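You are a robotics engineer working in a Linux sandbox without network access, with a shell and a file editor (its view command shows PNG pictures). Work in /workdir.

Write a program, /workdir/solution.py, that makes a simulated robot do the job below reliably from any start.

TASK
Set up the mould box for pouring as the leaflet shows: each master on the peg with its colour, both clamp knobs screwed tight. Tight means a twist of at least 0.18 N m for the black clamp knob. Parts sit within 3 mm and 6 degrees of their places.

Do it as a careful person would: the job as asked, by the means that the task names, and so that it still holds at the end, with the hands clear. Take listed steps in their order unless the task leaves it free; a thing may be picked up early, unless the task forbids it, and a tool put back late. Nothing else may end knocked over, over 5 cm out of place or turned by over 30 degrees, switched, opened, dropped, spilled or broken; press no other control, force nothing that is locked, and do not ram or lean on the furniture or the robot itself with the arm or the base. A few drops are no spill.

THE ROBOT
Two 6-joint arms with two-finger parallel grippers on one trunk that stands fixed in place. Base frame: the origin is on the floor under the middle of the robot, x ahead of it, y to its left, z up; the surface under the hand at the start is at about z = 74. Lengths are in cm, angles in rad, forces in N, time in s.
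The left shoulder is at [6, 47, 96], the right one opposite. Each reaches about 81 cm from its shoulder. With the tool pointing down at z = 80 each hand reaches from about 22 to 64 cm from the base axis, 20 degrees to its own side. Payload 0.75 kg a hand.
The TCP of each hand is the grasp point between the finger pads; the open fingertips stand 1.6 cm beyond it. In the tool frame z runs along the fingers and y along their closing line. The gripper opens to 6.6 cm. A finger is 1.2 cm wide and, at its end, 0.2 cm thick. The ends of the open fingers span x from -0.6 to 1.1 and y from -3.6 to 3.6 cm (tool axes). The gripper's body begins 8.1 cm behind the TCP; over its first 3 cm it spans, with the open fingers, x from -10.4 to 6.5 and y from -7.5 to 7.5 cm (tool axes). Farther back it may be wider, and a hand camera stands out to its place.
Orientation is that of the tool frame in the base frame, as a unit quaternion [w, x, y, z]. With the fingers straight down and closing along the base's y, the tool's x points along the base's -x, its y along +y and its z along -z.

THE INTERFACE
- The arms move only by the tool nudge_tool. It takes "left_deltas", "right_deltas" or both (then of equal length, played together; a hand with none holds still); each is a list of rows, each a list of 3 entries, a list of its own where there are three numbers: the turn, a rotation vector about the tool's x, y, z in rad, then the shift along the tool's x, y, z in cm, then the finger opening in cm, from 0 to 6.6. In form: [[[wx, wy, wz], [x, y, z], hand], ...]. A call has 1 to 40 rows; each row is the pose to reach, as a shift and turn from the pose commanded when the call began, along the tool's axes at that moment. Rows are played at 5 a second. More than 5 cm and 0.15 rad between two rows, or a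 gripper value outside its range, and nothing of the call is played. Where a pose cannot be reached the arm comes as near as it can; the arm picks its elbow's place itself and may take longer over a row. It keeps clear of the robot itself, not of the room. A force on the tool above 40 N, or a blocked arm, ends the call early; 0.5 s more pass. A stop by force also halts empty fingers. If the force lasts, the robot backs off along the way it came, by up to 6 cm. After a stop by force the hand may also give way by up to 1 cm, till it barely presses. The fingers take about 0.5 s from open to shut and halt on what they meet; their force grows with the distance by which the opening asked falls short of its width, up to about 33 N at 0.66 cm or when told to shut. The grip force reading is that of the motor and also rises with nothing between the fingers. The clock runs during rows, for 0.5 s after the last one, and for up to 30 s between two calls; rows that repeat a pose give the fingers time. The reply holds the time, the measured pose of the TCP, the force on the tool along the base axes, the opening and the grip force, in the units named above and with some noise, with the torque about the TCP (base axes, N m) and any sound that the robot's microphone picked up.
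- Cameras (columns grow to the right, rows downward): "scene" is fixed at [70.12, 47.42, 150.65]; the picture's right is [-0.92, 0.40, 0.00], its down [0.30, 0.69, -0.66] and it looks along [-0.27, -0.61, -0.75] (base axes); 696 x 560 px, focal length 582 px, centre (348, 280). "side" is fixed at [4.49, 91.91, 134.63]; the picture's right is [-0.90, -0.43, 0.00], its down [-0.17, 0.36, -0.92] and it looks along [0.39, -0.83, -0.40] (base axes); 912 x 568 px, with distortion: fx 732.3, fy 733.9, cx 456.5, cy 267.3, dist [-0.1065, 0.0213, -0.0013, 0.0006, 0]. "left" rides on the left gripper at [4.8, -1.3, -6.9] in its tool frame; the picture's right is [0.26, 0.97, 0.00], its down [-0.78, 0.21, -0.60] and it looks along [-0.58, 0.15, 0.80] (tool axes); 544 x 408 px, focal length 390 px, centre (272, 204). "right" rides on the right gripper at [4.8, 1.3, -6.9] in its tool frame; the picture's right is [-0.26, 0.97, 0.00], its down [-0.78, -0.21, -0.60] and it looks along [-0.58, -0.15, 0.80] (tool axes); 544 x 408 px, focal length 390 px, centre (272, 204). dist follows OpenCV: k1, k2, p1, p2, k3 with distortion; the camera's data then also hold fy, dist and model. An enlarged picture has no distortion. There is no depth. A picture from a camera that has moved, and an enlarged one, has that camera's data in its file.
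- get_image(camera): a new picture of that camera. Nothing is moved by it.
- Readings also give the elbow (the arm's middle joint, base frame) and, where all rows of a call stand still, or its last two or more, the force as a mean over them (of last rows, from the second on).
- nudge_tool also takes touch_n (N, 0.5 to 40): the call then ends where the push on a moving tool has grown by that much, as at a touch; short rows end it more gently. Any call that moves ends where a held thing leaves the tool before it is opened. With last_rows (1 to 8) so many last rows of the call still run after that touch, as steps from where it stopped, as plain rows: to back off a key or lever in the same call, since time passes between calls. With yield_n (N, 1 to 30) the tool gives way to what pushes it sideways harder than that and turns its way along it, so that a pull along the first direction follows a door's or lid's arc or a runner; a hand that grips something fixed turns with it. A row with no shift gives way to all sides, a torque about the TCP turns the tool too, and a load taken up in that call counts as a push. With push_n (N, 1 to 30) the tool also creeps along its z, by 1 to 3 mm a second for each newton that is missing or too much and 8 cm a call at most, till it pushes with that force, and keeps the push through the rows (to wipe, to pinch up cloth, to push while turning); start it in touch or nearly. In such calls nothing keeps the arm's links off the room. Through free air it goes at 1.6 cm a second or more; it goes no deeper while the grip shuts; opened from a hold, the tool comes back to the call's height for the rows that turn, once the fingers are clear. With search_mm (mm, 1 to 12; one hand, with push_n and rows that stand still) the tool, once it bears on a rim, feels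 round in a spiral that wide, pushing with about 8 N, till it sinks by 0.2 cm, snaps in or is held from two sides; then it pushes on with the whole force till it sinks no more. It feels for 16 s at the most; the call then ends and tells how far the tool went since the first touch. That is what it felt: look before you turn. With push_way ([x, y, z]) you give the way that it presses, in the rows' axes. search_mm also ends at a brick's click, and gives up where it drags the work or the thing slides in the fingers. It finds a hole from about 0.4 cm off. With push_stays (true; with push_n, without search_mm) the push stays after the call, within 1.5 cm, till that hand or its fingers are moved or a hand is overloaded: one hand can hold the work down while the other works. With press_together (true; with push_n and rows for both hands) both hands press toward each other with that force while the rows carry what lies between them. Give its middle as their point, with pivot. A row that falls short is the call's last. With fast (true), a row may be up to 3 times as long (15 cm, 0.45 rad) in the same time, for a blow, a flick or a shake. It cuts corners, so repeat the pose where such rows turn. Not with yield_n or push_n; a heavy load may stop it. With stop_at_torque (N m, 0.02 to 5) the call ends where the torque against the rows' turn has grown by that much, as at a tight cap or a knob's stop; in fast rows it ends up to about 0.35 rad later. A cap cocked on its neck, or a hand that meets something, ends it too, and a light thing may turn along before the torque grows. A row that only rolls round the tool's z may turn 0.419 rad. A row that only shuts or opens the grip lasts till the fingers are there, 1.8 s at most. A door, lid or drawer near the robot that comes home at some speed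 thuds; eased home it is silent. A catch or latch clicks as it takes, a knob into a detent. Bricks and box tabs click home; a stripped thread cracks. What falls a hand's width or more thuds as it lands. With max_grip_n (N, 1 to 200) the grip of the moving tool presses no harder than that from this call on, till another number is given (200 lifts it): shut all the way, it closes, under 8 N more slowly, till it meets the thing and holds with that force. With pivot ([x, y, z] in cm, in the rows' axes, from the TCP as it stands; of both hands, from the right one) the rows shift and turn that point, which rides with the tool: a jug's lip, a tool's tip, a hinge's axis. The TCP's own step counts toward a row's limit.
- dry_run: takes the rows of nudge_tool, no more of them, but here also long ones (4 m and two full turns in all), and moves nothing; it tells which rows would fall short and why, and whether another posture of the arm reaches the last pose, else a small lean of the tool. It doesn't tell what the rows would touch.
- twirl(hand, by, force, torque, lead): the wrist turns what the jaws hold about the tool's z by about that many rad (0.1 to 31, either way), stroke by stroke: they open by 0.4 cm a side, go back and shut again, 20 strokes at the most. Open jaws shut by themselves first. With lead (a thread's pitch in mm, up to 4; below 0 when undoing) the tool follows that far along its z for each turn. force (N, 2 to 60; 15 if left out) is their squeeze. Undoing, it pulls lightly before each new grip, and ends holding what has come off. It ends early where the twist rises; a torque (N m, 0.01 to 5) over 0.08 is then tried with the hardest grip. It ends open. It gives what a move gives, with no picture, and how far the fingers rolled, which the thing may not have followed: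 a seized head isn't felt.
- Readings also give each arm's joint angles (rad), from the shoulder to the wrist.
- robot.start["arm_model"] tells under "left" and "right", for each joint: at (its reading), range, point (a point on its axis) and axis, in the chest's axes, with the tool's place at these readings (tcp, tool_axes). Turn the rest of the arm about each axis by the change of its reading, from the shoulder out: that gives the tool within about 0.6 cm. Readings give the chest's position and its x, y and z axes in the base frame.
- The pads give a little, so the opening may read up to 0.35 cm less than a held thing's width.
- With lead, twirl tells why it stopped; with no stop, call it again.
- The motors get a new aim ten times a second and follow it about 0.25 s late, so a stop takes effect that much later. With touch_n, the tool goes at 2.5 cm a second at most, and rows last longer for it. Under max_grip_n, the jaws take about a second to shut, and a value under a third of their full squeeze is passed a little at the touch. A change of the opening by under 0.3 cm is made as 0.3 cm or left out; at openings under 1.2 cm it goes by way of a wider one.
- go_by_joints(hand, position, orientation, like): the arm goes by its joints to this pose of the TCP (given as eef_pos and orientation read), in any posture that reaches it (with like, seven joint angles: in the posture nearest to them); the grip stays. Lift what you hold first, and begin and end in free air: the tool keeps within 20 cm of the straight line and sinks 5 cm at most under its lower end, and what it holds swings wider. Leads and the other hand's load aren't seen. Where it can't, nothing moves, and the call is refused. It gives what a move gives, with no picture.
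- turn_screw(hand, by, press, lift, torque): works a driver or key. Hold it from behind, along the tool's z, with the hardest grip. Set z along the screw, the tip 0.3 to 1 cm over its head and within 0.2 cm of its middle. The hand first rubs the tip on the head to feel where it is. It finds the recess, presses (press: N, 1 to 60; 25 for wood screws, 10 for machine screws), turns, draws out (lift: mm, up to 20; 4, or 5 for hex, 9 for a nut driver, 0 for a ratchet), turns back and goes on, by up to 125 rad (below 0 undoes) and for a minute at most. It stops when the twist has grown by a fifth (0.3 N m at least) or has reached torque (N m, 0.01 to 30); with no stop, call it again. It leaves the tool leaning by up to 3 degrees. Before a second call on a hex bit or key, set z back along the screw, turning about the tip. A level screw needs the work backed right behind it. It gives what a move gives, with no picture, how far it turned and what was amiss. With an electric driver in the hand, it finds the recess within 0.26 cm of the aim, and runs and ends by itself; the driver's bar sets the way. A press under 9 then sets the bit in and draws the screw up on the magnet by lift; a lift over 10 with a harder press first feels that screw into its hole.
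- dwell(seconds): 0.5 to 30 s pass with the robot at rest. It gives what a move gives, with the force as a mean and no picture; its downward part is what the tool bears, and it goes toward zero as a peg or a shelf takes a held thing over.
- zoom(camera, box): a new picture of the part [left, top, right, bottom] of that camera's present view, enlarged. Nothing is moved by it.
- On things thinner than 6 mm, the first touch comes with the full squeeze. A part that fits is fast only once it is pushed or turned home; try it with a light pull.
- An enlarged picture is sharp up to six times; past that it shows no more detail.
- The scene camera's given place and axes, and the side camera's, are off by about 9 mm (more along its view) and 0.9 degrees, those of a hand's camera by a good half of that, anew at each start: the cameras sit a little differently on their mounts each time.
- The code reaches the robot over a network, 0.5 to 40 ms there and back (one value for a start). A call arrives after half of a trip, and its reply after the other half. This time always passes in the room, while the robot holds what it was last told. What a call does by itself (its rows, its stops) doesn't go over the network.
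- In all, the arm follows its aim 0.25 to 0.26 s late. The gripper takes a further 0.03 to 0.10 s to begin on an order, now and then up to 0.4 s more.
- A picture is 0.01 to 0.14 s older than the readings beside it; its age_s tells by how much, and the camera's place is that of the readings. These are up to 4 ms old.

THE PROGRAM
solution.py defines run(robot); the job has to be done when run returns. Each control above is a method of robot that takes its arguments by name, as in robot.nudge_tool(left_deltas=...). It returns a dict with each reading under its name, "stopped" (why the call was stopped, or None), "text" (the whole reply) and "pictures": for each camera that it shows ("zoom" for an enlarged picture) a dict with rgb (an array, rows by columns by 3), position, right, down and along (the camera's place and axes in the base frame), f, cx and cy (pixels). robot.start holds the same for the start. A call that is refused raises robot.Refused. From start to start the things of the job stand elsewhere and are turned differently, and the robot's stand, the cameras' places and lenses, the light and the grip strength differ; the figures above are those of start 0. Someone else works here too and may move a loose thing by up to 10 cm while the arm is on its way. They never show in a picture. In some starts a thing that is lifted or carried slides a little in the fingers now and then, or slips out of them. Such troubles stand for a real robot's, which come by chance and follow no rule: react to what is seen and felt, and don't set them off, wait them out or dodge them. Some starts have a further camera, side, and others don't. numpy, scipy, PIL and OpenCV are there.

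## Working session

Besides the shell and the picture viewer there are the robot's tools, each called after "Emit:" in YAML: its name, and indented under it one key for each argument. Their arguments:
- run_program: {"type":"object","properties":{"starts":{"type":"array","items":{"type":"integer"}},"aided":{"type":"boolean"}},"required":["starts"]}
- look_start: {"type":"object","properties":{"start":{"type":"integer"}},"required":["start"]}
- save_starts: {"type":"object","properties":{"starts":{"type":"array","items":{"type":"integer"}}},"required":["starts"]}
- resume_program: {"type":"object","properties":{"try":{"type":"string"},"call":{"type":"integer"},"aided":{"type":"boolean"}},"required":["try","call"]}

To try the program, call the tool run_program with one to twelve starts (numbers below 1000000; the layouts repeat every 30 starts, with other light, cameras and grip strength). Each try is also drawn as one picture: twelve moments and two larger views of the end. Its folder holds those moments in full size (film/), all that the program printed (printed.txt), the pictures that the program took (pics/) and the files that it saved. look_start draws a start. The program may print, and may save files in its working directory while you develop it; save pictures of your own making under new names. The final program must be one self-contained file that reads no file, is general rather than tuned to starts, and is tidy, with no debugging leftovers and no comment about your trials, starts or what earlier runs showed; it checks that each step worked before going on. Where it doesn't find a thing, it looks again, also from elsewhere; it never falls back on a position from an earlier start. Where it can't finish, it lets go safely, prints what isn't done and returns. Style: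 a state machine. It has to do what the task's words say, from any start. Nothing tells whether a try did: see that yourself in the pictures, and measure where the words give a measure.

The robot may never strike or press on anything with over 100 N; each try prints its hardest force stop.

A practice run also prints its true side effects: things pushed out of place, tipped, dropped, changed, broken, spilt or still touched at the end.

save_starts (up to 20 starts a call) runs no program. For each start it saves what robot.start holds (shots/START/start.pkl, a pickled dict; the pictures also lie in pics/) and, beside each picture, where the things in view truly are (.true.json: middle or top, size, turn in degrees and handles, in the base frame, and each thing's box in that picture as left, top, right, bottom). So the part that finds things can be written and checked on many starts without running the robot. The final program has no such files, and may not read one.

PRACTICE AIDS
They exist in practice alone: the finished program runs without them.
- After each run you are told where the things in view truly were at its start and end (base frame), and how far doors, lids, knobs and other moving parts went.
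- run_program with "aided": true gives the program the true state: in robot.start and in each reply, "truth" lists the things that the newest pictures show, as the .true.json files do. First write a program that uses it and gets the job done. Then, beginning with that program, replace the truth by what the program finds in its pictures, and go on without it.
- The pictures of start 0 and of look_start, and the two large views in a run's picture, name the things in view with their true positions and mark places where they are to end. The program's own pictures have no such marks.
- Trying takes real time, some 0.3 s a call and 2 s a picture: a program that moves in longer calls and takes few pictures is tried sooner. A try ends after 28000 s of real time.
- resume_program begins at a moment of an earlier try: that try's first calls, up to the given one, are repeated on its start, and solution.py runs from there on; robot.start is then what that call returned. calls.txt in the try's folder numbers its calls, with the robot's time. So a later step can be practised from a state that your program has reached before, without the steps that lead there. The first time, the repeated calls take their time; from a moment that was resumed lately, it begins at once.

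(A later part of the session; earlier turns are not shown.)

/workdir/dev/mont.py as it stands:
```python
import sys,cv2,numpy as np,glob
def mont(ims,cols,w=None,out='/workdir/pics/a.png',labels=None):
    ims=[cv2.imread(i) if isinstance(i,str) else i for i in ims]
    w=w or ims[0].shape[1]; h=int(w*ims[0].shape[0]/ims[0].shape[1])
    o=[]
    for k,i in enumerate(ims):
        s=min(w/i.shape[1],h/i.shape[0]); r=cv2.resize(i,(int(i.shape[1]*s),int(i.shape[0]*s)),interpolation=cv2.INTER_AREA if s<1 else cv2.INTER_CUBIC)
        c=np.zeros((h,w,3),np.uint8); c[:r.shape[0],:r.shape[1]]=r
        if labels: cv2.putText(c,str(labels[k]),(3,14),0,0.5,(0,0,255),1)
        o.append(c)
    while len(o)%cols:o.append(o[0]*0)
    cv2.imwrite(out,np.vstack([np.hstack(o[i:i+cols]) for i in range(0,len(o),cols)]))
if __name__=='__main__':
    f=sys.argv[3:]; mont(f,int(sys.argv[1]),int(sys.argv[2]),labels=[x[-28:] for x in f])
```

```bash
cd /workdir/dev; cat p7_states.py; cat ../l; cat t16.py
```

```text
# ---------------------------------------------------------------- the job

THREAD = 38.0              # how far a knob turns from the thread's start to the cross
TIGHT, FIRM = 0.18, 0.37   # N m: the twist asked for, and the reading aimed at, which has the wrist's friction in it


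class Job(Bench):
    """The state machine. Each state is a method that returns the next one; a Setback leads to recover."""

    def __init__(self, robot):
        super().__init__(robot)
        self.calibrated = False
        self.hint = None
        self.setbacks = 0
        self.worker = None
        self.lost = False
        self.troubles = Setback, robot.Refused, np.linalg.LinAlgError

    def prepare(self):
        """Finds where each camera sits on its hand."""
        for arm in self.arms.values():
            for x, y in ((33, 36), (32, 26), (27, 20)):
                self.travel(arm, tool((x, y * arm.sign, 94)))
                if arm.find_mount():
                    break
        return self.find_base

    def find_base(self):
        spots = SPOTS if self.base is None else [self.base[:2, 3], *sorted(SPOTS, key=lambda s: norm(s - self.base[:2, 3]))]
        for spot in spots:
            view = self.overlook(spot)
            fit = view and search_base(view, self.assembly(), spot)
            if fit:
                show('base', view, [(BASE, fit.T)])  #D
                self.base = level(fit.T, PLATE)
                self.calibration.forget_base()
                return self.bring_base
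        raise Setback('the base is not to be seen')

    def bring_base(self):
        """Draws the base by a post out from between the trays to where both arms reach it."""
        if self.within_reach():
            return self.next_step if self.calibrated else self.calibrate
        planned = self.base
        arm, grasp, goals = self.plan_drag()
        note('drag', arm.side, pr(grasp), [pr(G)[[0, 1, 5]] for G in goals])  #D
        self.park(self.other(arm))
        self.travel(arm, arm.within(back(planned @ grasp, 12)))
        if not self.learn(arm):
            return self.find_base
        if norm(offset(self.base, planned)[:3]) > 3:
            self.calibration.forget_base()
            return self.bring_base
        T = self.base @ grasp
        arm.move(back(T, 3.5), opening=3.2)
        arm.move(T, speed=1.5)
        arm.grip(0, max_grip_n=200)
        note('post width', arm.width, po(arm.T, T))  #D
        if abs(arm.width - 1.85) > 0.4:
            raise Setback('missed the post')
        try:
            for G in goals:
                arm.drag(G @ grasp)
        finally:
            self.base = level(arm.T @ inverse(grasp), PLATE)
            self.calibration.forget_base()
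        arm.grip(3.2)
        arm.move(back(arm.T, 3), speed=1.5)
        self.travel(arm, arm.within(arm.aimed(self.base[:3, 3], tool(yaw=-arm.sign * 0.7), 30)))
        return self.bring_base if self.learn(arm) else self.find_base

    def calibrate(self):
        """Looks at the base from several sides with each hand, which tells the errors of the joints' readings."""
        for arm in self.arms.values():
            self.park(self.other(arm))
            for yaw, distance, pitch, x, y in ((0, 26, 0, 0, 3), (1.57, 24, -0.35, -2, 0), (2.15, 28, 0.55, 0, 0)):
                point = self.base[:3, 3] + [x, y * arm.sign, 0]
                self.travel(arm, arm.within(arm.aimed(point, tool(yaw=-arm.sign * yaw, pitch=pitch), distance)))
                if not self.learn(arm):
                    return self.find_base
        note('zero', [a.zero / DEG for a in self.arms.values()], pr(self.base), pr(ROBOT.true('base')))  #D
        self.calibrated = True
        return self.survey

    def survey(self):
        """Looks over the table, from the likeliest spot outward, till each part that is still to be fitted is found."""
        if self.hint is None:
            looks = [(spot, 1) for spot in [(56, -27), (56, -43), (56, -12), (56, 12), (56, 27), (56, 40)]]
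        else:
            looks = [(self.hint, 3)]
        looks += [(spot, 3) for spot in sorted(SPOTS, key=lambda s: norm(s - (STATION if self.hint is None else self.hint)))]
        for spot, rests in looks:
            view = self.overlook(spot) if self.missing() else None
            for kind in self.missing() if view else ():
                radius = 0.8 * KINDS[kind].half + 1.5
                for point in seeds(view, MATERIALS[SHAPES[kind][0].material], radius, self.around()):
                    fit = kind in self.missing() and search(view, kind, point, radius, RESTS[kind][:rests], self.around())
                    if fit:
                        self.loose.append(Thing(kind, fit.T))
                        note('FOUND', kind, pr(fit.T), 'true', ROBOT.nearest(kind, fit.T))  #D
            if view: show('survey', view, [t.body for t in self.loose[::-1]])  #D
        self.hint = None
        return self.next_step

    def next_step(self):
        self.thing = None
        self.step = next((k for k in range(len(STEPS)) if k not in self.done), None)
        if self.step is None:
            return self.finish
        things = [t for t in self.loose if t.kind == STEPS[self.step][0]]
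        if not things:
            raise Setback(f'the {STEPS[self.step][0]} is not to be seen')
        self.thing = min(things, key=lambda t: t.T[0, 3] - 100 * t.T[2, 2])
        return self.pick

    def mislaid(self):
        """Forgets the current part's place, and looks for it there first."""
        self.hint = self.thing.body[1][:2, 3]
        self.loose.remove(self.thing)
        self.thing, self.lost = None, False
        return self.survey

    def pick(self):
        thing, kind = self.thing, KINDS[self.thing.kind]
        plan = self.plan(thing)
        if plan is None:
            note('NO PLAN', thing.kind, pr(thing.T))  #D
            return self.give_up
        arm, grasp, leaning = plan
        note('plan', thing.kind, arm.side, 'tip', apply(grasp, TIP), 'way', grasp[:3, 2], 'lean', po(leaning, grasp)[3:], arm.chain.stretch(thing.T @ leaning))  #D
        _, self.seat, self.rise = min(self.seats(arm, thing.kind, grasp), key=lambda s: s[0])
        planned = thing.T
        T = planned @ leaning
        top = max(apply(planned, s.points)[:, 2].max() for s in SHAPES[thing.kind])
        clear = (top + 0.9 - apply(T, TIP)[2]) / -T[2, 2]
        self.make_room(arm, T)
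        self.travel(arm, arm.within(arm.aimed(apply(planned, middle(thing.kind)), T, 22)), kind.width + 3)
        if not self.see(arm, thing):
            return self.mislaid
        arm.move(arm.within(back(thing.T @ leaning, clear)))
        if not self.see(arm, thing):
            return self.mislaid
        if norm(offset(thing.T, planned) * [1, 1, 1, 5, 5, 5]) > 1.5:
            return self.pick
        T = thing.T @ leaning
        self.missed.append(T)
        arm.move(back(T, clear), opening=kind.width + 1.6)
        arm.move(T, speed=1.2)
        arm.settle(T, 0.3, 1)
        leans = norm(offset(leaning, grasp)[3:]) > 0.01
        arm.grip(0, max_grip_n=6 if leans else kind.grip)
        note('at grasp', po(arm.T, T), 'width', arm.width)  #D
        thing.taken_from, self.worker = T, arm
        thing.arm, thing.held = arm, inverse(arm.T @ inverse(leaning) @ grasp) @ thing.T
        thing.held[1, 3] = 0
        arm.move(shifted(arm.T, 1.6 * UP), speed=0.8)
        if leans:
            arm.grip(0, max_grip_n=kind.grip)
        arm.move(arm.within(shifted(arm.T, 4.5 * UP)), speed=1.5)
        if not self.holds():
            raise Setback(f'missed the {thing.kind}')
        self.missed.pop()
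        view = arm.look()
        fit = self.fit_held([view], (), np.diag(np.square([0.2, 0.2, 0.2, 0.01, 0.01, 0.02 if kind.half else 1e-3])))
        note('in hand', arm.width, fit.support, fit.count, po(fit.T, thing.body[1])); show('held', view, [(SHAPES[thing.kind], fit.T)])  #D
        if fit.support > 0.6 and not kind.half:
            thing.held = inverse(arm.T) @ fit.T
        return self.carry

    def carry(self):
        thing, kind, arm = self.thing, KINDS[self.thing.kind], self.thing.arm
        grasp = inverse(thing.held)
        _, self.seat, self.rise = min(self.seats(arm, thing.kind, grasp), key=lambda s: s[0], default=(0, self.seat, self.rise))
        note('seat', pr(self.seat), self.rise)  #D
        entering = self.base @ shifted(self.seat, kind.entry * UP)
        self.watch(arm, (SHAPES[thing.kind], entering), grasp, 30 + 2 * min(self.setbacks, 4))
        self.travel(arm, self.raised(arm, self.goal(kind.entry + 1.5)))
        view = self.other(arm).look()
        view.fixed += [hand(arm.T, arm.width)]
        seen = self.see_base(view, [thing.body])
        if seen is None:
            raise Setback('the base is not where it was')
        if norm(offset(seen.T, self.base) * [1, 1, 0, 0, 0, 10]) > 1.5:
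            self.base = level(seen.T, PLATE)
            return self.carry
        arm.move(self.goal(kind.entry + 1.5))
        if not self.holds():
            raise Setback(f'lost the {thing.kind}')
        return self.insert

    def insert(self):
        """Lines the part up just over its guide and lowers it lightly; lifts and aims again where it bears on a rim."""
        thing, kind, arm = self.thing, KINDS[self.thing.kind], self.thing.arm
        spread = np.diag(np.square([0.3, 0.3, 0.3, 0.03, 0.03, 0.03] if kind.half else [0.1, 0.1, 0.1, 0.004, 0.004, 1e-3]))
        self.measure(arm, spread)
        for attempt in range(12):
            reach = 0.7 * np.sqrt(max(attempt - 1, 0)) if not kind.half else 0.5 * np.sqrt(max(attempt - 2, 0)) * (attempt % 2)
            aside = np.multiply(kind.play, reach) * [np.cos(2.4 * attempt), np.sin(2.4 * attempt)]
            for _ in range(3):
                arm.move(self.goal(kind.entry + 0.5, aside), speed=1.0)
                if 0.25 < self.progress()[2, 3] - kind.entry < 0.9:
                    break
            arm.trim(thing.held, self.goal(kind.entry, aside) @ thing.held, kind.play, kind.half)
            before = self.progress()
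            arm.lower(before[2, 3] - kind.entry + 1.0, 4)
            if 0.12 < kind.entry - self.progress()[2, 3] < 0.6:
                note('  again', pr(self.progress()), arm.reply[arm.side + '_force'])  #D
                arm.lower(0.9, 2)
            note('PECK', thing.kind, attempt, aside, pr(before), '->', pr(self.progress()), arm.reply[arm.side + '_force'])  #D
            if not self.holds():
                raise Setback(f'lost the {thing.kind}')
            if not kind.half and self.progress()[2, 3] < kind.entry - 0.45:
                return self.seat_part
            if (kind.half or attempt % 3 == 0) and self.measure(arm, spread):
                depth = kind.entry - apply(self.progress(), [(-kind.half, 0, 0), (kind.half, 0, 0)])[:, 2]
                note('SEEN', pr(self.progress()), 'depth', depth, 'true', ROBOT.miss(thing.kind, self.seat))  #D
                if depth.min() > 0.45:
                    return self.seat_part
                if not kind.half and attempt == 0:
                    # The height at which the part bears tells its distance from the camera better than its outline does.
                    ray = unit(thing.body[1][:3, 3] - (arm.T @ arm.mount)[:3, 3])
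                    thing.held = inverse(arm.T) @ shifted(thing.body[1], ray * np.clip(depth[0], -0.4, 0.2) / ray[2])
                    spread[:3, :3] = 0.01 * (np.eye(3) - 0.999 * np.outer(ray, ray))
        raise Setback(f'the {thing.kind} does not go in')

    def seat_part(self):
        """Lets the part down to its seat and lets go of it."""
        thing, arm = self.thing, self.worker
        if thing.kind != 'knob':
            arm.move(self.goal(self.rise), speed=0.6)
        note('home', pr(self.progress()), arm.reply[arm.side + '_force'])  #D
        if thing.kind == 'cross':
            self.make_way_for_knobs(arm)
        thing.arm, thing.T, thing.placed = None, self.base @ self.seat, True
        if thing.kind == 'knob':
            return self.screw
        arm.grip(arm.width + 0.8)
        arm.move(shifted(arm.T, 5 * UP), speed=1.5)
        return self.check

    def make_way_for_knobs(self, arm):
        """Slides the box by its cross to where the hand can reach both rods and turn right round over them."""
        near, far = sorted(apply(self.base, [(ROD_X, 0, 0), (-ROD_X, 0, 0)]), key=lambda p: p[0])
        way, start = np.array([max(21.8 - near[0], 0), min(-2.5 - far[1], 0), 0]), arm.T
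        if norm(way) > 0.5:
            arm.drag(shifted(start, way))
            self.base = moved(self.base, offset(arm.T, start) * [1, 1, 0, 0, 0, 1])

    def check(self):
        """Looks whether the part sits in its place; if not, it is taken up again."""
        thing, kind = self.thing, KINDS[self.thing.kind]
        if not self.measure(self.worker, np.diag(np.square([0.3, 0.3, 0.5, 0.05, 0.05, 0.05 if kind.half else 1e-3]))):
            if self.setbacks < 2:
                raise Setback(f'the {thing.kind} is not to be seen in its place')
            return self.mislaid
        ends = apply(self.progress(), [(-kind.half, 0, 0), (kind.half, 0, 0)])
        note('CHECK', thing.kind, pr(self.progress()), ends[:, 2], 'true', ROBOT.miss(thing.kind, self.seat))  #D
        if ends[:, 2].max() > 0.55 or norm(self.progress()[:2, 3]) > 0.6:
            thing.placed = False
            raise Setback(f'the {thing.kind} is not home')
        return self.tick_off

    def tick_off(self):
        self.loose.remove(self.thing)
        self.done.add(self.step)
        self.setbacks = 0
        return self.next_step

    def screw(self):
        """Runs the knob down stroke by stroke, with a light grip, till the twist rises at the thread's end."""
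        thing, arm = self.thing, self.worker
        if thing.turned > 4 * THREAD:
            raise Setback('the knob does not come tight')
        for _ in range(9):
            if not self.take_knob(-2.85, 11):
                return self.mislaid
            start, count = arm.rolled, int((2.85 - arm.rolled) / 0.13)
            turns = [pose(TIP) @ flat(0, 0, 0, 0.13 * k) @ pose(-TIP) for k in range(1, count + 1)]
            arm.move(*(arm.T @ T for T in turns), speed=4, stop_at_torque=0.1)
            thing.turned += max(arm.rolled - start, 2)
            self.rep('turned')  #D
            if arm.stopped and thing.turned > THREAD / 2:
                break
        return self.tighten

    def rep(self, tag):  #D
        arm = self.worker; k = inverse(arm.T) @ self.base @ self.seat; m = ROBOT.miss('knob', self.seat)  #D
        note(tag, 'rod', k[:3, 3], 'w', arm.width, 'twist', arm.twist, 'roll', arm.rolled, 'turned', self.thing.turned, 'true', None if m is None else m[[2, 5]], pr(ROBOT.true('base'))[[0, 1, 5]])  #D

    def take_knob(self, rolled, force):
        """Lets go of the knob, rolls the hand to this angle and grips again, centred on the rod; tells whether it holds."""
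        arm = self.worker
        arm.grip(4.4)
        arm.roll(rolled - arm.rolled)
        self.thing.T = self.base @ shifted(self.seat, 0.3 * UP)
        self.sight(arm)
        arm.settle(tool(apply(self.base @ self.seat, 0.45 * UP), yaw_of(arm.T) + np.pi), 0.15, 3)
        arm.grip(0, max_grip_n=force)
        if arm.width < 1.5:
            arm.grip(4.4)
            return False
        if abs(arm.width - 2.75) > 0.3:
            raise Setback('a bad grip on the knob')
        return True

    def tighten(self):
        """Turns the knob home with the hardest grip, and tries it again from fresh grips."""
        arm, peaks = self.worker, []
        while len(peaks) < 3 or (min(peaks[-2:]) < FIRM and len(peaks) < 6):
            if not self.take_knob(-1.2 + 0.35 * (len(peaks) % 3), 200):
                return self.mislaid
            peaks.append(self.wring())
            self.rep(f'wrung {peaks[-1]:.2f}')  #D
            if peaks[-1] < TIGHT:
                return self.screw
        if np.median(peaks[-3:]) < TIGHT + 0.08:
            raise Setback('the fingers slip on the knob')
        arm.grip(4.4)
        arm.move(shifted(arm.T, 4 * UP), speed=1.5)
        return self.tick_off

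    def wring(self):
        """Turns in small steps till the twist is firm or the fingers have passed a lobe; returns the highest twist."""
        arm, start, peak = self.worker, self.worker.rolled, 0.0
        trace = []  #D
        for _ in range(45):
            arm.roll(np.clip((FIRM + 0.08 - arm.twist) / 7, 0.018, 0.05))
            trace.append(round(100 * arm.twist))  #D
            peak = max(peak, arm.twist)
            if peak > FIRM or arm.rolled - start > (1.1 if peak > TIGHT - 0.05 else 0.4):
                break
        note('trace', *trace)  #D
        arm.play([arm.q])
        return peak

    def revisit(self):
        """Brings both hands back to a part that was let go in its place."""
        thing, arm = self.thing, self.worker
        over = tool(apply(self.base, self.seat[:3, 3] * [1, 1, 0]) + 10.5 * UP, -arm.sign * 0.7)
        self.watch(arm, thing.body, inverse(thing.T) @ over, 30 + 2 * self.setbacks)
        self.travel(arm, arm.within(over), 4.4)
        return self.screw if thing.kind == 'knob' else self.check

    def recover(self):
        """Brings both hands back into free air, and takes the job up where it stands."""
        thing = self.thing
        self.setbacks += 1
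        if thing and thing.arm and not self.holds():
            thing.T, thing.arm, self.lost = thing.body[1], None, True
        if self.setbacks > 6:
            return self.give_up
        self.withdraw()
        if self.lost:
            return self.mislaid
        if thing and thing.arm:
            return self.carry
        if thing and thing.placed:
            return self.revisit
        return self.survey if self.calibrated else self.find_base

    def withdraw(self):
        """Lifts the hands straight up, opening an empty one a little first, and parks them."""
        for arm in self.arms.values():
            if lowest([hand(arm.T, arm.width)]) < CRUISE - 0.5:
                if not self.load(arm):
                    arm.grip(max(arm.width, 0.6) + 0.8)
                arm.move(self.raised(arm, arm.T), speed=1.5)
        for arm in sorted(self.arms.values(), key=lambda a: -a.sign * a.T[1, 3]):
            self.park(arm)

    def give_up(self):
        """Sets a held part down where it was taken from, and draws the hands back."""
        thing = self.thing
        with contextlib.suppress(*self.troubles):
            if thing and thing.arm:
                arm = thing.arm
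                self.make_room(arm, thing.taken_from)
                self.travel(arm, arm.within(shifted(thing.taken_from, 3 * UP)))
                arm.move(shifted(thing.taken_from, 0.2 * UP), speed=0.8)
                thing.arm = None
        with contextlib.suppress(*self.troubles):
            self.withdraw()
        print('Not done:', ', '.join(kind for k, (kind, _) in enumerate(STEPS) if k not in self.done))
        return None

    def finish(self):
        self.withdraw()
        print('The mould box is set up.')
        return None


def run(robot):
    robot = debug_robot(robot)  #D
    job = Job(robot)
    state = job.prepare
    while state:
        debug_save(state)  #D
        try:
            state = state()
        except job.troubles as trouble:
            note('SETBACK', trouble)  #D
            print('Setback:', trouble)
            state = job.recover
#!/bin/bash
# l RUN [from-time [to-time]] [grep -v pattern]
cat /workdir/runs/$1*/log.txt | awk -v a=${2:-0} -v b=${3:-99999} '$1>=a && $1<=b' | sed 's/  */ /g;s/\[ /[/g;s/ \]/]/g;s/np.float64//g;s/array//g' | grep -v "${4:-^$}" | cut -c1-${W:-200}
_tick = Job.tick_off
def tick_off(self):
    if self.step == 9:
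        arm = self.worker
        for k in range(2):
            self.take_knob(-1.2 + 0.5 * k, 200); tr = []
            for _ in range(30):
                arm.roll(0.04); tr.append(round(100 * arm.twist))
            note('STRIP', *tr); self.rep('stripped'); arm.play([arm.q])
        arm.grip(4.4); arm.move(shifted(arm.T, 4 * UP), speed=1.5)
    return _tick(self)
Job.tick_off = tick_off
```

View /workdir/start0/pics/000_scene.png

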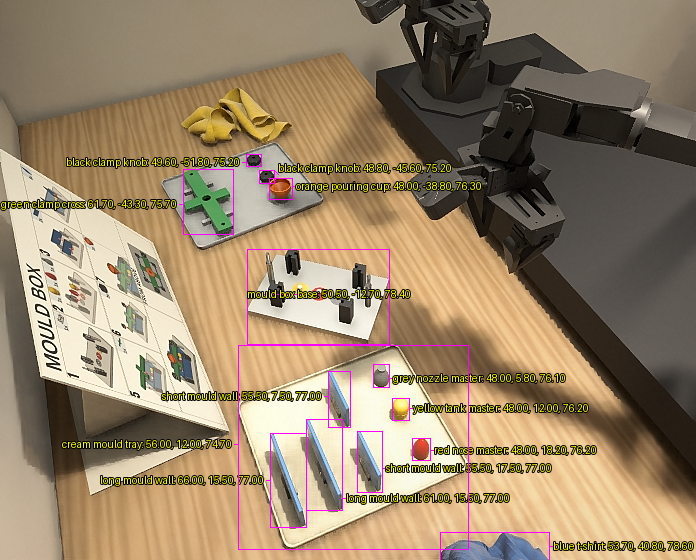

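```bash
cd /workdir; ls runs | tail -20; ls runs/030_start45 | head -30; du -sh runs; df -h . | tail -1; W=220 ./l 030_start45 300 375 'base\|search'
```

```text
024_start34
024_start35
024_start37
024_start38
024_start39
025_start40
025_start41
025_start42
025_start43
026_start21
027_start40
027_start41
027_start51
028_start40
028_start41
028_start51
030_start44
030_start45
030_start46
030_start47
calls.txt
film
film.png
log.txt
pics
printed.txt
solution.py
v001_base.jpg
v001_base.pkl
v002_base.jpg
v002_base.pkl
v003_base.jpg
v003_base.pkl
v004_base.jpg
v004_base.pkl
v005_base.jpg
v005_base.pkl
v006_base.jpg
v006_base.pkl
v007_base.jpg
v007_base.pkl
v008_base.jpg
v008_base.pkl
v009_base.jpg
v009_base.pkl
v010_base.jpg
v010_base.pkl
v011_base.jpg
v011_base.pkl
v012_base.jpg
4.3G	runs
/dev/vda        252G  5.9G   76G   8% /
 307.3 see long wall 0.917 121 [0.15 -0.2 0.19 0.07 1.44 0.06]
 308.6 see long wall 0.601 173 [-0.06 0.17 -0.1 -0.1 0.04 -0.16]
 312.2 at grasp [0.02 0.01 -0.19 0.1 -0.11 0.17] width 0.37
 314.5 in hand 0.37 0.878 74 [-0.07 0. -0.02 0.03 0.14 0.08]
 314.5 == carry call 196 cpu 60 v56
 314.5 seat [0. 3.83 0. 0. 0. 0.] 0.0
 323.7 == insert call 201 cpu 61 v57
 323.7 measure long wall 0.868 220 [-0.04 0.04 0.23 0.32 0.14 0.35]
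 325.3 trim 0 [-0.24 0.16 0. -0.13]
 326.6 PECK long wall 0 [0. 0.] [0.13 -0.21 5.12 -0.62 -0.37 0.11] -> [-0.04 0.15 3.54 0.59 0.35 0.1] [-0.8, 0.1, 2.0]
 326.6 measure long wall 0.848 204 [-0.04 -0.01 -0.01 -0.72 0.02 0.4]
 326.6 SEEN [-0.06 0.1 3.48 -0.18 0.46 0.39] depth [0.92 1.01] true [0.01 0.09 3.3 -0. -0. -180.]
 326.6 == seat_part call 208 cpu 62 v63
 329.0 home [0.05 -0.02 0.09 -0.15 -0.27 -0.1] [-1.2, 1.8, 2.1]
 331.3 == check call 211 cpu 62 v63
 331.3 measure long wall 0.728 184 [0. -0.01 -0.08 0.19 0.42 -0.12]
 331.3 CHECK long wall [0.02 0. -0.01 0.24 0.29 0.05] [0.01 -0.04] true [-0. -0.01 0. -0. -0. -180.]
 331.3 == tick_off call 214 cpu 63 v66
 331.3 == next_step call 214 cpu 63 v66
 331.3 == pick call 214 cpu 63 v66
 331.3 plan long wall left tip [0. 0. 3.] way [-0.21 0. -0.98] lean [-16. -0. 0.] 58.3
 337.1 see long wall 0.893 121 [0.08 0.02 0.12 -0.11 -1.18 0.14]
 338.4 see long wall 0.85 153 [0.08 -0.12 -0.02 -0.04 0.33 0.1]
 343.7 at grasp [0.16 -0.09 -0.12 -0.31 -0.51 0.04] width 0.61
 346.7 in hand 0.37 0.986 74 [0.04 0.08 -0. 0.1 0.01 -0.21]
 346.7 == carry call 227 cpu 63 v69
 346.7 seat [0. -3.83 0. 0. 0. 0.] 0.0
 353.0 == insert call 231 cpu 64 v70
 353.0 measure long wall 0.774 212 [-0.07 -0.11 -0.02 0.52 0.35 1.33]
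 363.7 trim 12 [-0.2 0.19 0. -0.27]
 365.0 PECK long wall 0 [0. 0.] [0.09 -0.17 5.04 -0.75 0.35 0.22] -> [-0.1 0.07 3.63 0.36 0.86 0.56] [-0.4, 1.3, 1.6]
 365.0 slid? 0.717 0.718 [-0. 0. -0. 0.01 -0.02 -0.05]
 365.0 measure long wall 0.717 219 [0.03 0. 0. -0.26 0.09 0.53]
 365.0 SEEN [-0.07 0.06 3.62 0.03 1.03 1.05] depth [0.73 0.92] true [-0.09 0.12 3.5 -0. -0. -180.]
 365.0 == seat_part call 250 cpu 65 v76
 367.8 home [0.08 -0.06 0.07 -0.03 0.3 0.92] [1.3, 0.7, 9.0]
 370.1 == check call 253 cpu 65 v76
 370.1 measure long wall 0.641 209 [0.04 0.06 0. 0.77 -0.15 -0.29]
 370.1 CHECK long wall [0.05 0.07 -0.01 0.93 -0.24 -0.31] [-0.03 0.02] true [0. 0.01 0. -0. -0. -180.]
 370.1 == tick_off call 256 cpu 66 v79
 370.1 == next_step call 256 cpu 66 v79
 370.1 == pick call 256 cpu 66 v79
 370.1 plan short wall left tip [1.3 0. 3.] way [0. 0. -1.] lean [0. 0. 0.] 57.963
```

```bash
cd /workdir; ls runs/030_start45/film; cat v; ./v 030_start45 3 500 53 54 55 66 67 68; grep -n "" runs/030_start45/calls.txt | sed -n '183,232p' | cut -c1-150
```

```text
00_0s.png
01_28s.png
02_65s.png
03_95s.png
04_123s.png
05_154s.png
06_184s.png
07_222s.png
08_274s.png
09_327s.png
10_371s.png
11_423s.png
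#!/bin/bash
# v RUN cols width numbers...
cd /workdir; rm -f pics/a.png; r=$1; c=$2; w=$3; shift 3; f=""
for n in "$@"; do f="$f $(ls runs/$r*/v$(printf %03d $((10#$n)))*.jpg)"; done
python3 dev/mont.py $c $w $f
183:183 295.1 s zoom
184:184 295.1 s get_image
185:185 297.8 s get_image
186:186 299.3 s nudge_tool
187:187 307.3 s nudge_tool
188:188 307.3 s get_image
189:189 308.6 s nudge_tool
190:190 308.6 s get_image
191:191 310.3 s nudge_tool
192:192 311.3 s nudge_tool
193:193 312.2 s nudge_tool
194:194 313.1 s nudge_tool
195:195 314.5 s nudge_tool
196:196 314.5 s get_image
197:197 318.2 s nudge_tool
198:198 319.2 s nudge_tool
199:199 322.7 s nudge_tool
200:200 322.8 s get_image
201:201 323.7 s nudge_tool
202:202 323.7 s zoom
203:203 323.7 s get_image
204:204 325.3 s nudge_tool
205:205 326.6 s nudge_tool
206:206 326.6 s zoom
207:207 326.7 s get_image
208:208 327.3 s get_image
209:209 329.0 s nudge_tool
210:210 329.9 s nudge_tool
211:211 331.3 s nudge_tool
212:212 331.3 s zoom
213:213 331.3 s get_image
214:214 331.8 s get_image
215:215 333.0 s nudge_tool
216:216 337.1 s nudge_tool
217:217 337.1 s get_image
218:218 338.4 s nudge_tool
219:219 338.4 s get_image
220:220 339.8 s nudge_tool
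221:221 340.9 s nudge_tool
222:222 341.6 s nudge_tool
223:223 343.7 s nudge_tool
224:224 344.7 s nudge_tool
225:225 345.4 s nudge_tool
226:226 346.7 s nudge_tool
227:227 346.8 s get_image
228:228 347.8 s nudge_tool
229:229 352.0 s nudge_tool
230:230 352.0 s get_image
231:231 353.0 s nudge_tool
232:232 353.0 s zoom
```

View /workdir/pics/a.png

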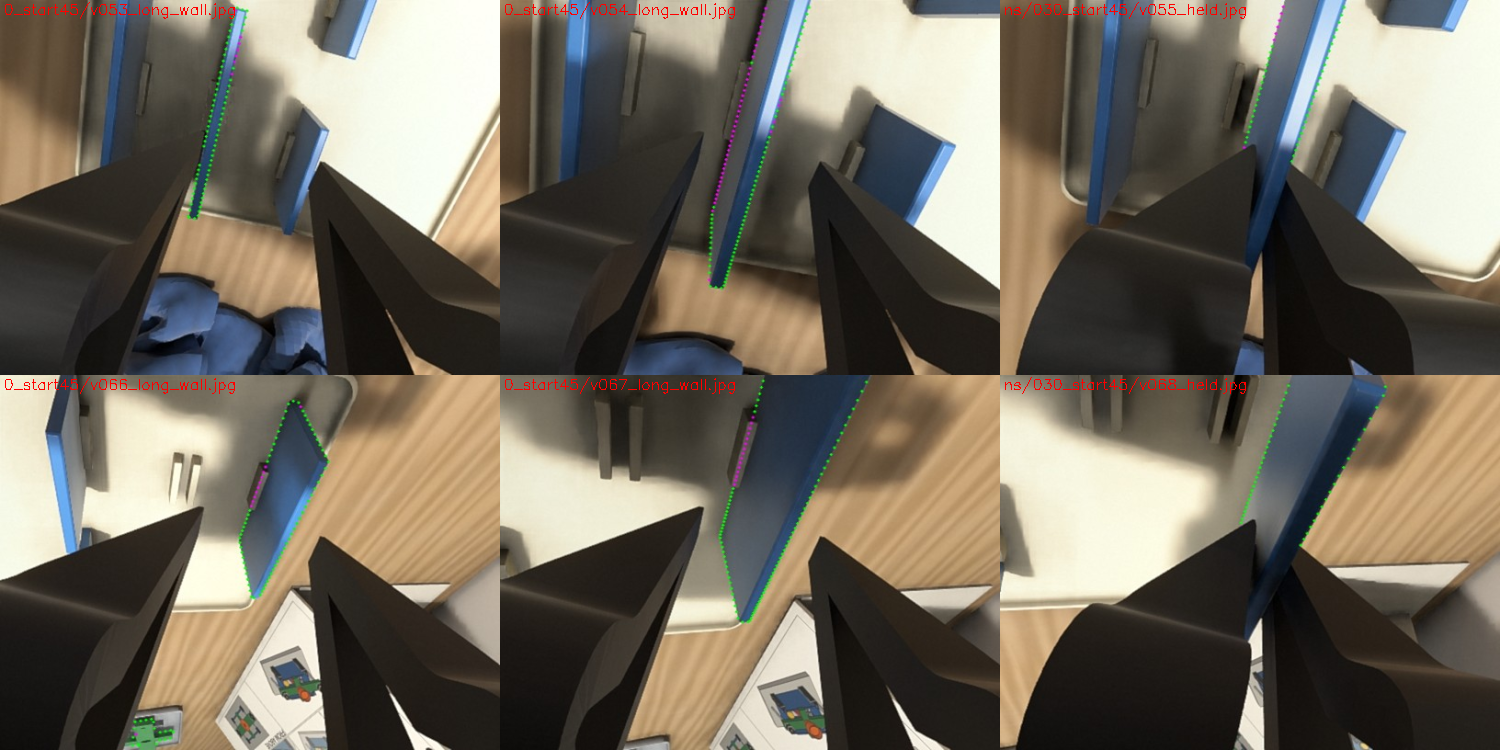

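```bash
cd /workdir; python3 dev/mont.py 2 750 runs/030_start45/film/09_327s.png runs/030_start45/film/10_371s.png $(ls runs/030_start45/v079*.jpg runs/030_start45/v080*.jpg); W=220 ./l 030_start45 370 430 'base\|search' | head -30
```

```text
 370.1 == check call 253 cpu 65 v76
 370.1 measure long wall 0.641 209 [0.04 0.06 0. 0.77 -0.15 -0.29]
 370.1 CHECK long wall [0.05 0.07 -0.01 0.93 -0.24 -0.31] [-0.03 0.02] true [0. 0.01 0. -0. -0. -180.]
 370.1 == tick_off call 256 cpu 66 v79
 370.1 == next_step call 256 cpu 66 v79
 370.1 == pick call 256 cpu 66 v79
 370.1 plan short wall left tip [1.3 0. 3.] way [0. 0. -1.] lean [0. 0. 0.] 57.963
 377.8 see short wall 0.598 82 [0.47 0.13 0.04 -0.09 0.64 -0.54]
 379.2 see short wall 0.628 121 [0.11 -0.01 0.07 -0.41 -0.1 -0.05]
 383.9 at grasp [-0.01 -0.01 -0.24 0.14 0.23 -0.02] width 0.37
 386.2 in hand 0.37 1.0 49 [-0. -0.04 0.04 0.02 0.06 -0.31]
 386.2 == carry call 268 cpu 69 v82
 386.2 seat [6.04 0. 0. 0. 0. 90.] 2.0
 391.4 == insert call 272 cpu 69 v83
 391.4 measure short wall 0.753 97 [0.03 -0.03 0.1 0.18 0.14 0.45]
 396.5 trim 5 [0. 0.14 0. -0.29]
 397.9 PECK short wall 0 [0. 0.] [-0.15 -0.09 5.04 -0.05 0.54 0.4] -> [0.1 0.09 3.56 0.37 -0.62 0.4] [-0.3, -0.4, 0.9]
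 397.9 measure short wall 0.769 78 [-0.01 0. -0.07 -0.13 0.07 -0.25]
 397.9 SEEN [0.07 0.06 3.48 0.4 -0.52 0.06] depth [0.99 0.93] true [0.08 0.1 3.4 -0. -0. -180.]
 397.9 == seat_part call 284 cpu 70 v89
 399.7 home [-0.05 -0.04 2.16 0.18 -0.1 -0.03] [-0.9, 0.1, 2.2]
 402.0 == check call 287 cpu 70 v89
 402.0 measure short wall 0.702 94 [0.02 0.02 -0.13 0.28 -0.16 0.02]
 402.0 CHECK short wall [0.1 -0.03 -0.04 -0.22 -0.35 0.09] [-0.06 -0.03] true [-0.03 0.02 0. -0. -0. -180.]
 402.0 == tick_off call 290 cpu 71 v92
 402.0 == next_step call 290 cpu 71 v92
 402.0 == pick call 290 cpu 71 v92
 402.0 plan short wall left tip [1.3 0. 3.] way [0. 0. -1.] lean [0. 0. 0.] 54.398
 408.8 see short wall 0.373 83 [0.06 0.88 -0.03 -0.13 -0.64 5.81]
 408.8 == mislaid call 292 cpu 74 v93
```

View /workdir/pics/a.png

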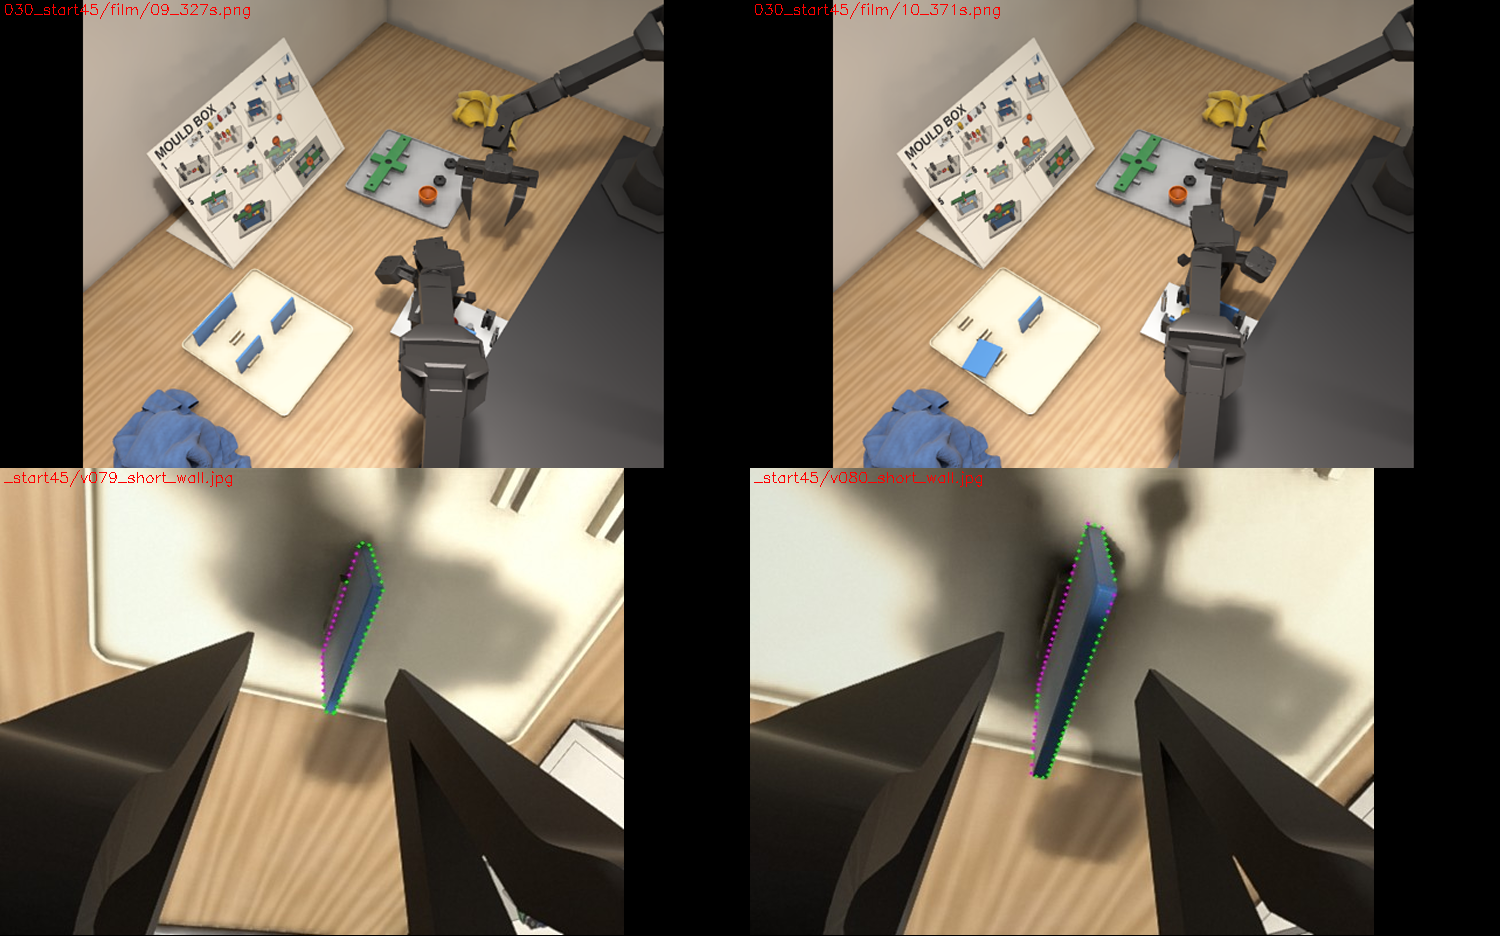

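```bash
cd /workdir; cp solution.py dev/old/sol_030.py; cat > solution.py <<'E'
def run(robot):
    r = robot.get_image(camera='scene')
    for t in r.get('truth', []):
        if 'wall' in t['name'] or 'cream' in t['name']:
            print(t['name'], t['centre'], t['foot_top_z'], t['yaw'])
E
```

```text
(no output)
```

Emit:
resume_program:
  try: "030_start45"
  call: 225
  aided: true

```text
start 45: the program ran to its end; ended at 345 s after 1 calls; force stops 0; side effects: mb long0 is still touched; picture: runs/031_start45/film.png
truly, at the start (base frame, cm): mould box base middle [56.5, -3.9, 78.4], turned 123.0 degrees; grey nozzle master middle [48.0, 15.8, 76.1], turned -90.0 degrees; red nose master middle [48.0, 28.2, 76.2], turned -90.0 degrees; yellow tank master middle [48.0, 22.0, 76.2], turned -90.0 degrees; long mould wall middle [66.0, 25.5, 77.0], turned -90.0 degrees; short mould wall middle [55.5, 27.5, 77.0], turned -90.0 degrees; long mould wall middle [61.0, 25.5, 77.0], turned -90.0 degrees; short mould wall middle [55.5, 17.5, 77.0], turned -90.0 degrees; green clamp cross middle [61.5, -29.4, 75.7], turned -84.0 degrees; orange pouring cup middle [48.0, -24.7, 76.3], turned -84.0 degrees; black clamp knob middle [48.6, -31.5, 75.2], turned -84.0 degrees; black clamp knob middle [49.3, -37.7, 75.2], turned -84.0 degrees; grey mould tray middle [54.5, -30.1, 74.8], turned -84.0 degrees; cream mould tray middle [56.0, 22.0, 74.7], turned -90.0 degrees
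truly, at the end (base frame, cm): mould box base middle [27.2, 0.5, 78.4], turned 6.0 degrees; grey nozzle master middle [23.8, 0.1, 77.1], turned -131.0 degrees; red nose master middle [27.2, 0.5, 77.2], turned 154.0 degrees; yellow tank master middle [30.6, 0.9, 77.2], turned 122.0 degrees; long mould wall middle [65.9, 25.5, 77.6], turned -90.0 degrees; short mould wall middle [55.8, 27.6, 77.2], turned -90.0 degrees; long mould wall middle [26.8, 4.3, 78.0], turned -174.0 degrees; short mould wall middle [55.4, 17.6, 77.2], turned -90.0 degrees; green clamp cross middle [61.5, -29.4, 75.7], turned -84.0 degrees; orange pouring cup middle [48.0, -24.7, 76.3], turned -84.0 degrees; black clamp knob middle [48.6, -31.5, 75.2], turned -84.0 degrees; black clamp knob middle [49.3, -37.7, 75.2], turned -84.0 degrees; cream mould tray middle [56.3, 22.1, 74.9], turned -90.0 degrees; blue t-shirt middle [53.7, 50.8, 78.6], its own corners (two of the hem, then the upper outer ends) [[54.3, 53.5, 78.6], [44.5, 49.6, 74.1], [52.2, 53.3, 74.1], [60.3, 39.2, 74.1]], the middle of its top edge [52.7, 47.7, 74.7], 12% lying open; grey mould tray middle [54.5, -30.1, 74.8], turned -84.0 degrees; mould leaflet middle [82.6, -7.1, 87.3], turned -88.0 degrees
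long mould wall [65.9, 25.5, 77.6] [74.9, 80.2] -90.0
short mould wall [55.8, 27.6, 77.2] [74.6, 79.8] -90.0
long mould wall [26.8, 4.3, 78.0] [75.4, 80.6] -174.0
short mould wall [55.4, 17.6, 77.2] [74.6, 79.8] -90.0
cream mould tray [56.3, 22.1, 74.9] [74.0, 75.8] -90.0
```

Emit:
resume_program:
  try: "030_start45"
  call: 226
  aided: true

```text
start 45: the program ran to its end; ended at 347 s after 1 calls; force stops 0; side effects: mb long0 is still touched; picture: runs/032_start45/film.png
truly, at the start (base frame, cm): mould box base middle [56.5, -3.9, 78.4], turned 123.0 degrees; grey nozzle master middle [48.0, 15.8, 76.1], turned -90.0 degrees; red nose master middle [48.0, 28.2, 76.2], turned -90.0 degrees; yellow tank master middle [48.0, 22.0, 76.2], turned -90.0 degrees; long mould wall middle [66.0, 25.5, 77.0], turned -90.0 degrees; short mould wall middle [55.5, 27.5, 77.0], turned -90.0 degrees; long mould wall middle [61.0, 25.5, 77.0], turned -90.0 degrees; short mould wall middle [55.5, 17.5, 77.0], turned -90.0 degrees; green clamp cross middle [61.5, -29.4, 75.7], turned -84.0 degrees; orange pouring cup middle [48.0, -24.7, 76.3], turned -84.0 degrees; black clamp knob middle [48.6, -31.5, 75.2], turned -84.0 degrees; black clamp knob middle [49.3, -37.7, 75.2], turned -84.0 degrees; grey mould tray middle [54.5, -30.1, 74.8], turned -84.0 degrees; cream mould tray middle [56.0, 22.0, 74.7], turned -90.0 degrees
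truly, at the end (base frame, cm): mould box base middle [27.2, 0.5, 78.4], turned 6.0 degrees; grey nozzle master middle [23.8, 0.1, 77.1], turned -131.0 degrees; red nose master middle [27.2, 0.5, 77.2], turned 154.0 degrees; yellow tank master middle [30.6, 0.9, 77.2], turned 122.0 degrees; long mould wall middle [66.0, 25.5, 82.2], turned -90.0 degrees; short mould wall middle [58.3, 29.5, 75.6], turned -80.0 degrees; long mould wall middle [26.8, 4.3, 78.0], turned -174.0 degrees; short mould wall middle [56.0, 17.6, 77.0], turned -90.0 degrees; green clamp cross middle [61.5, -29.4, 75.7], turned -84.0 degrees; orange pouring cup middle [48.0, -24.7, 76.3], turned -84.0 degrees; black clamp knob middle [48.6, -31.5, 75.2], turned -84.0 degrees; black clamp knob middle [49.3, -37.7, 75.2], turned -84.0 degrees; cream mould tray middle [56.5, 22.1, 74.7], turned -90.0 degrees; blue t-shirt middle [53.7, 50.8, 78.6], its own corners (two of the hem, then the upper outer ends) [[54.3, 53.5, 78.6], [44.5, 49.6, 74.1], [52.2, 53.3, 74.1], [60.3, 39.2, 74.1]], the middle of its top edge [52.7, 47.7, 74.7], 12% lying open; grey mould tray middle [54.5, -30.1, 74.8], turned -84.0 degrees; mould leaflet middle [82.6, -7.1, 87.3], turned -88.0 degrees
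long mould wall [66.0, 25.5, 82.2] [79.6, 84.8] -90.0
short mould wall [58.3, 29.5, 75.6] [75.1, 76.1] -80.0
long mould wall [26.8, 4.3, 78.0] [75.4, 80.6] -174.0
short mould wall [56.0, 17.6, 77.0] [74.4, 79.6] -90.0
cream mould tray [56.5, 22.1, 74.7] [74.0, 75.4] -90.0
```

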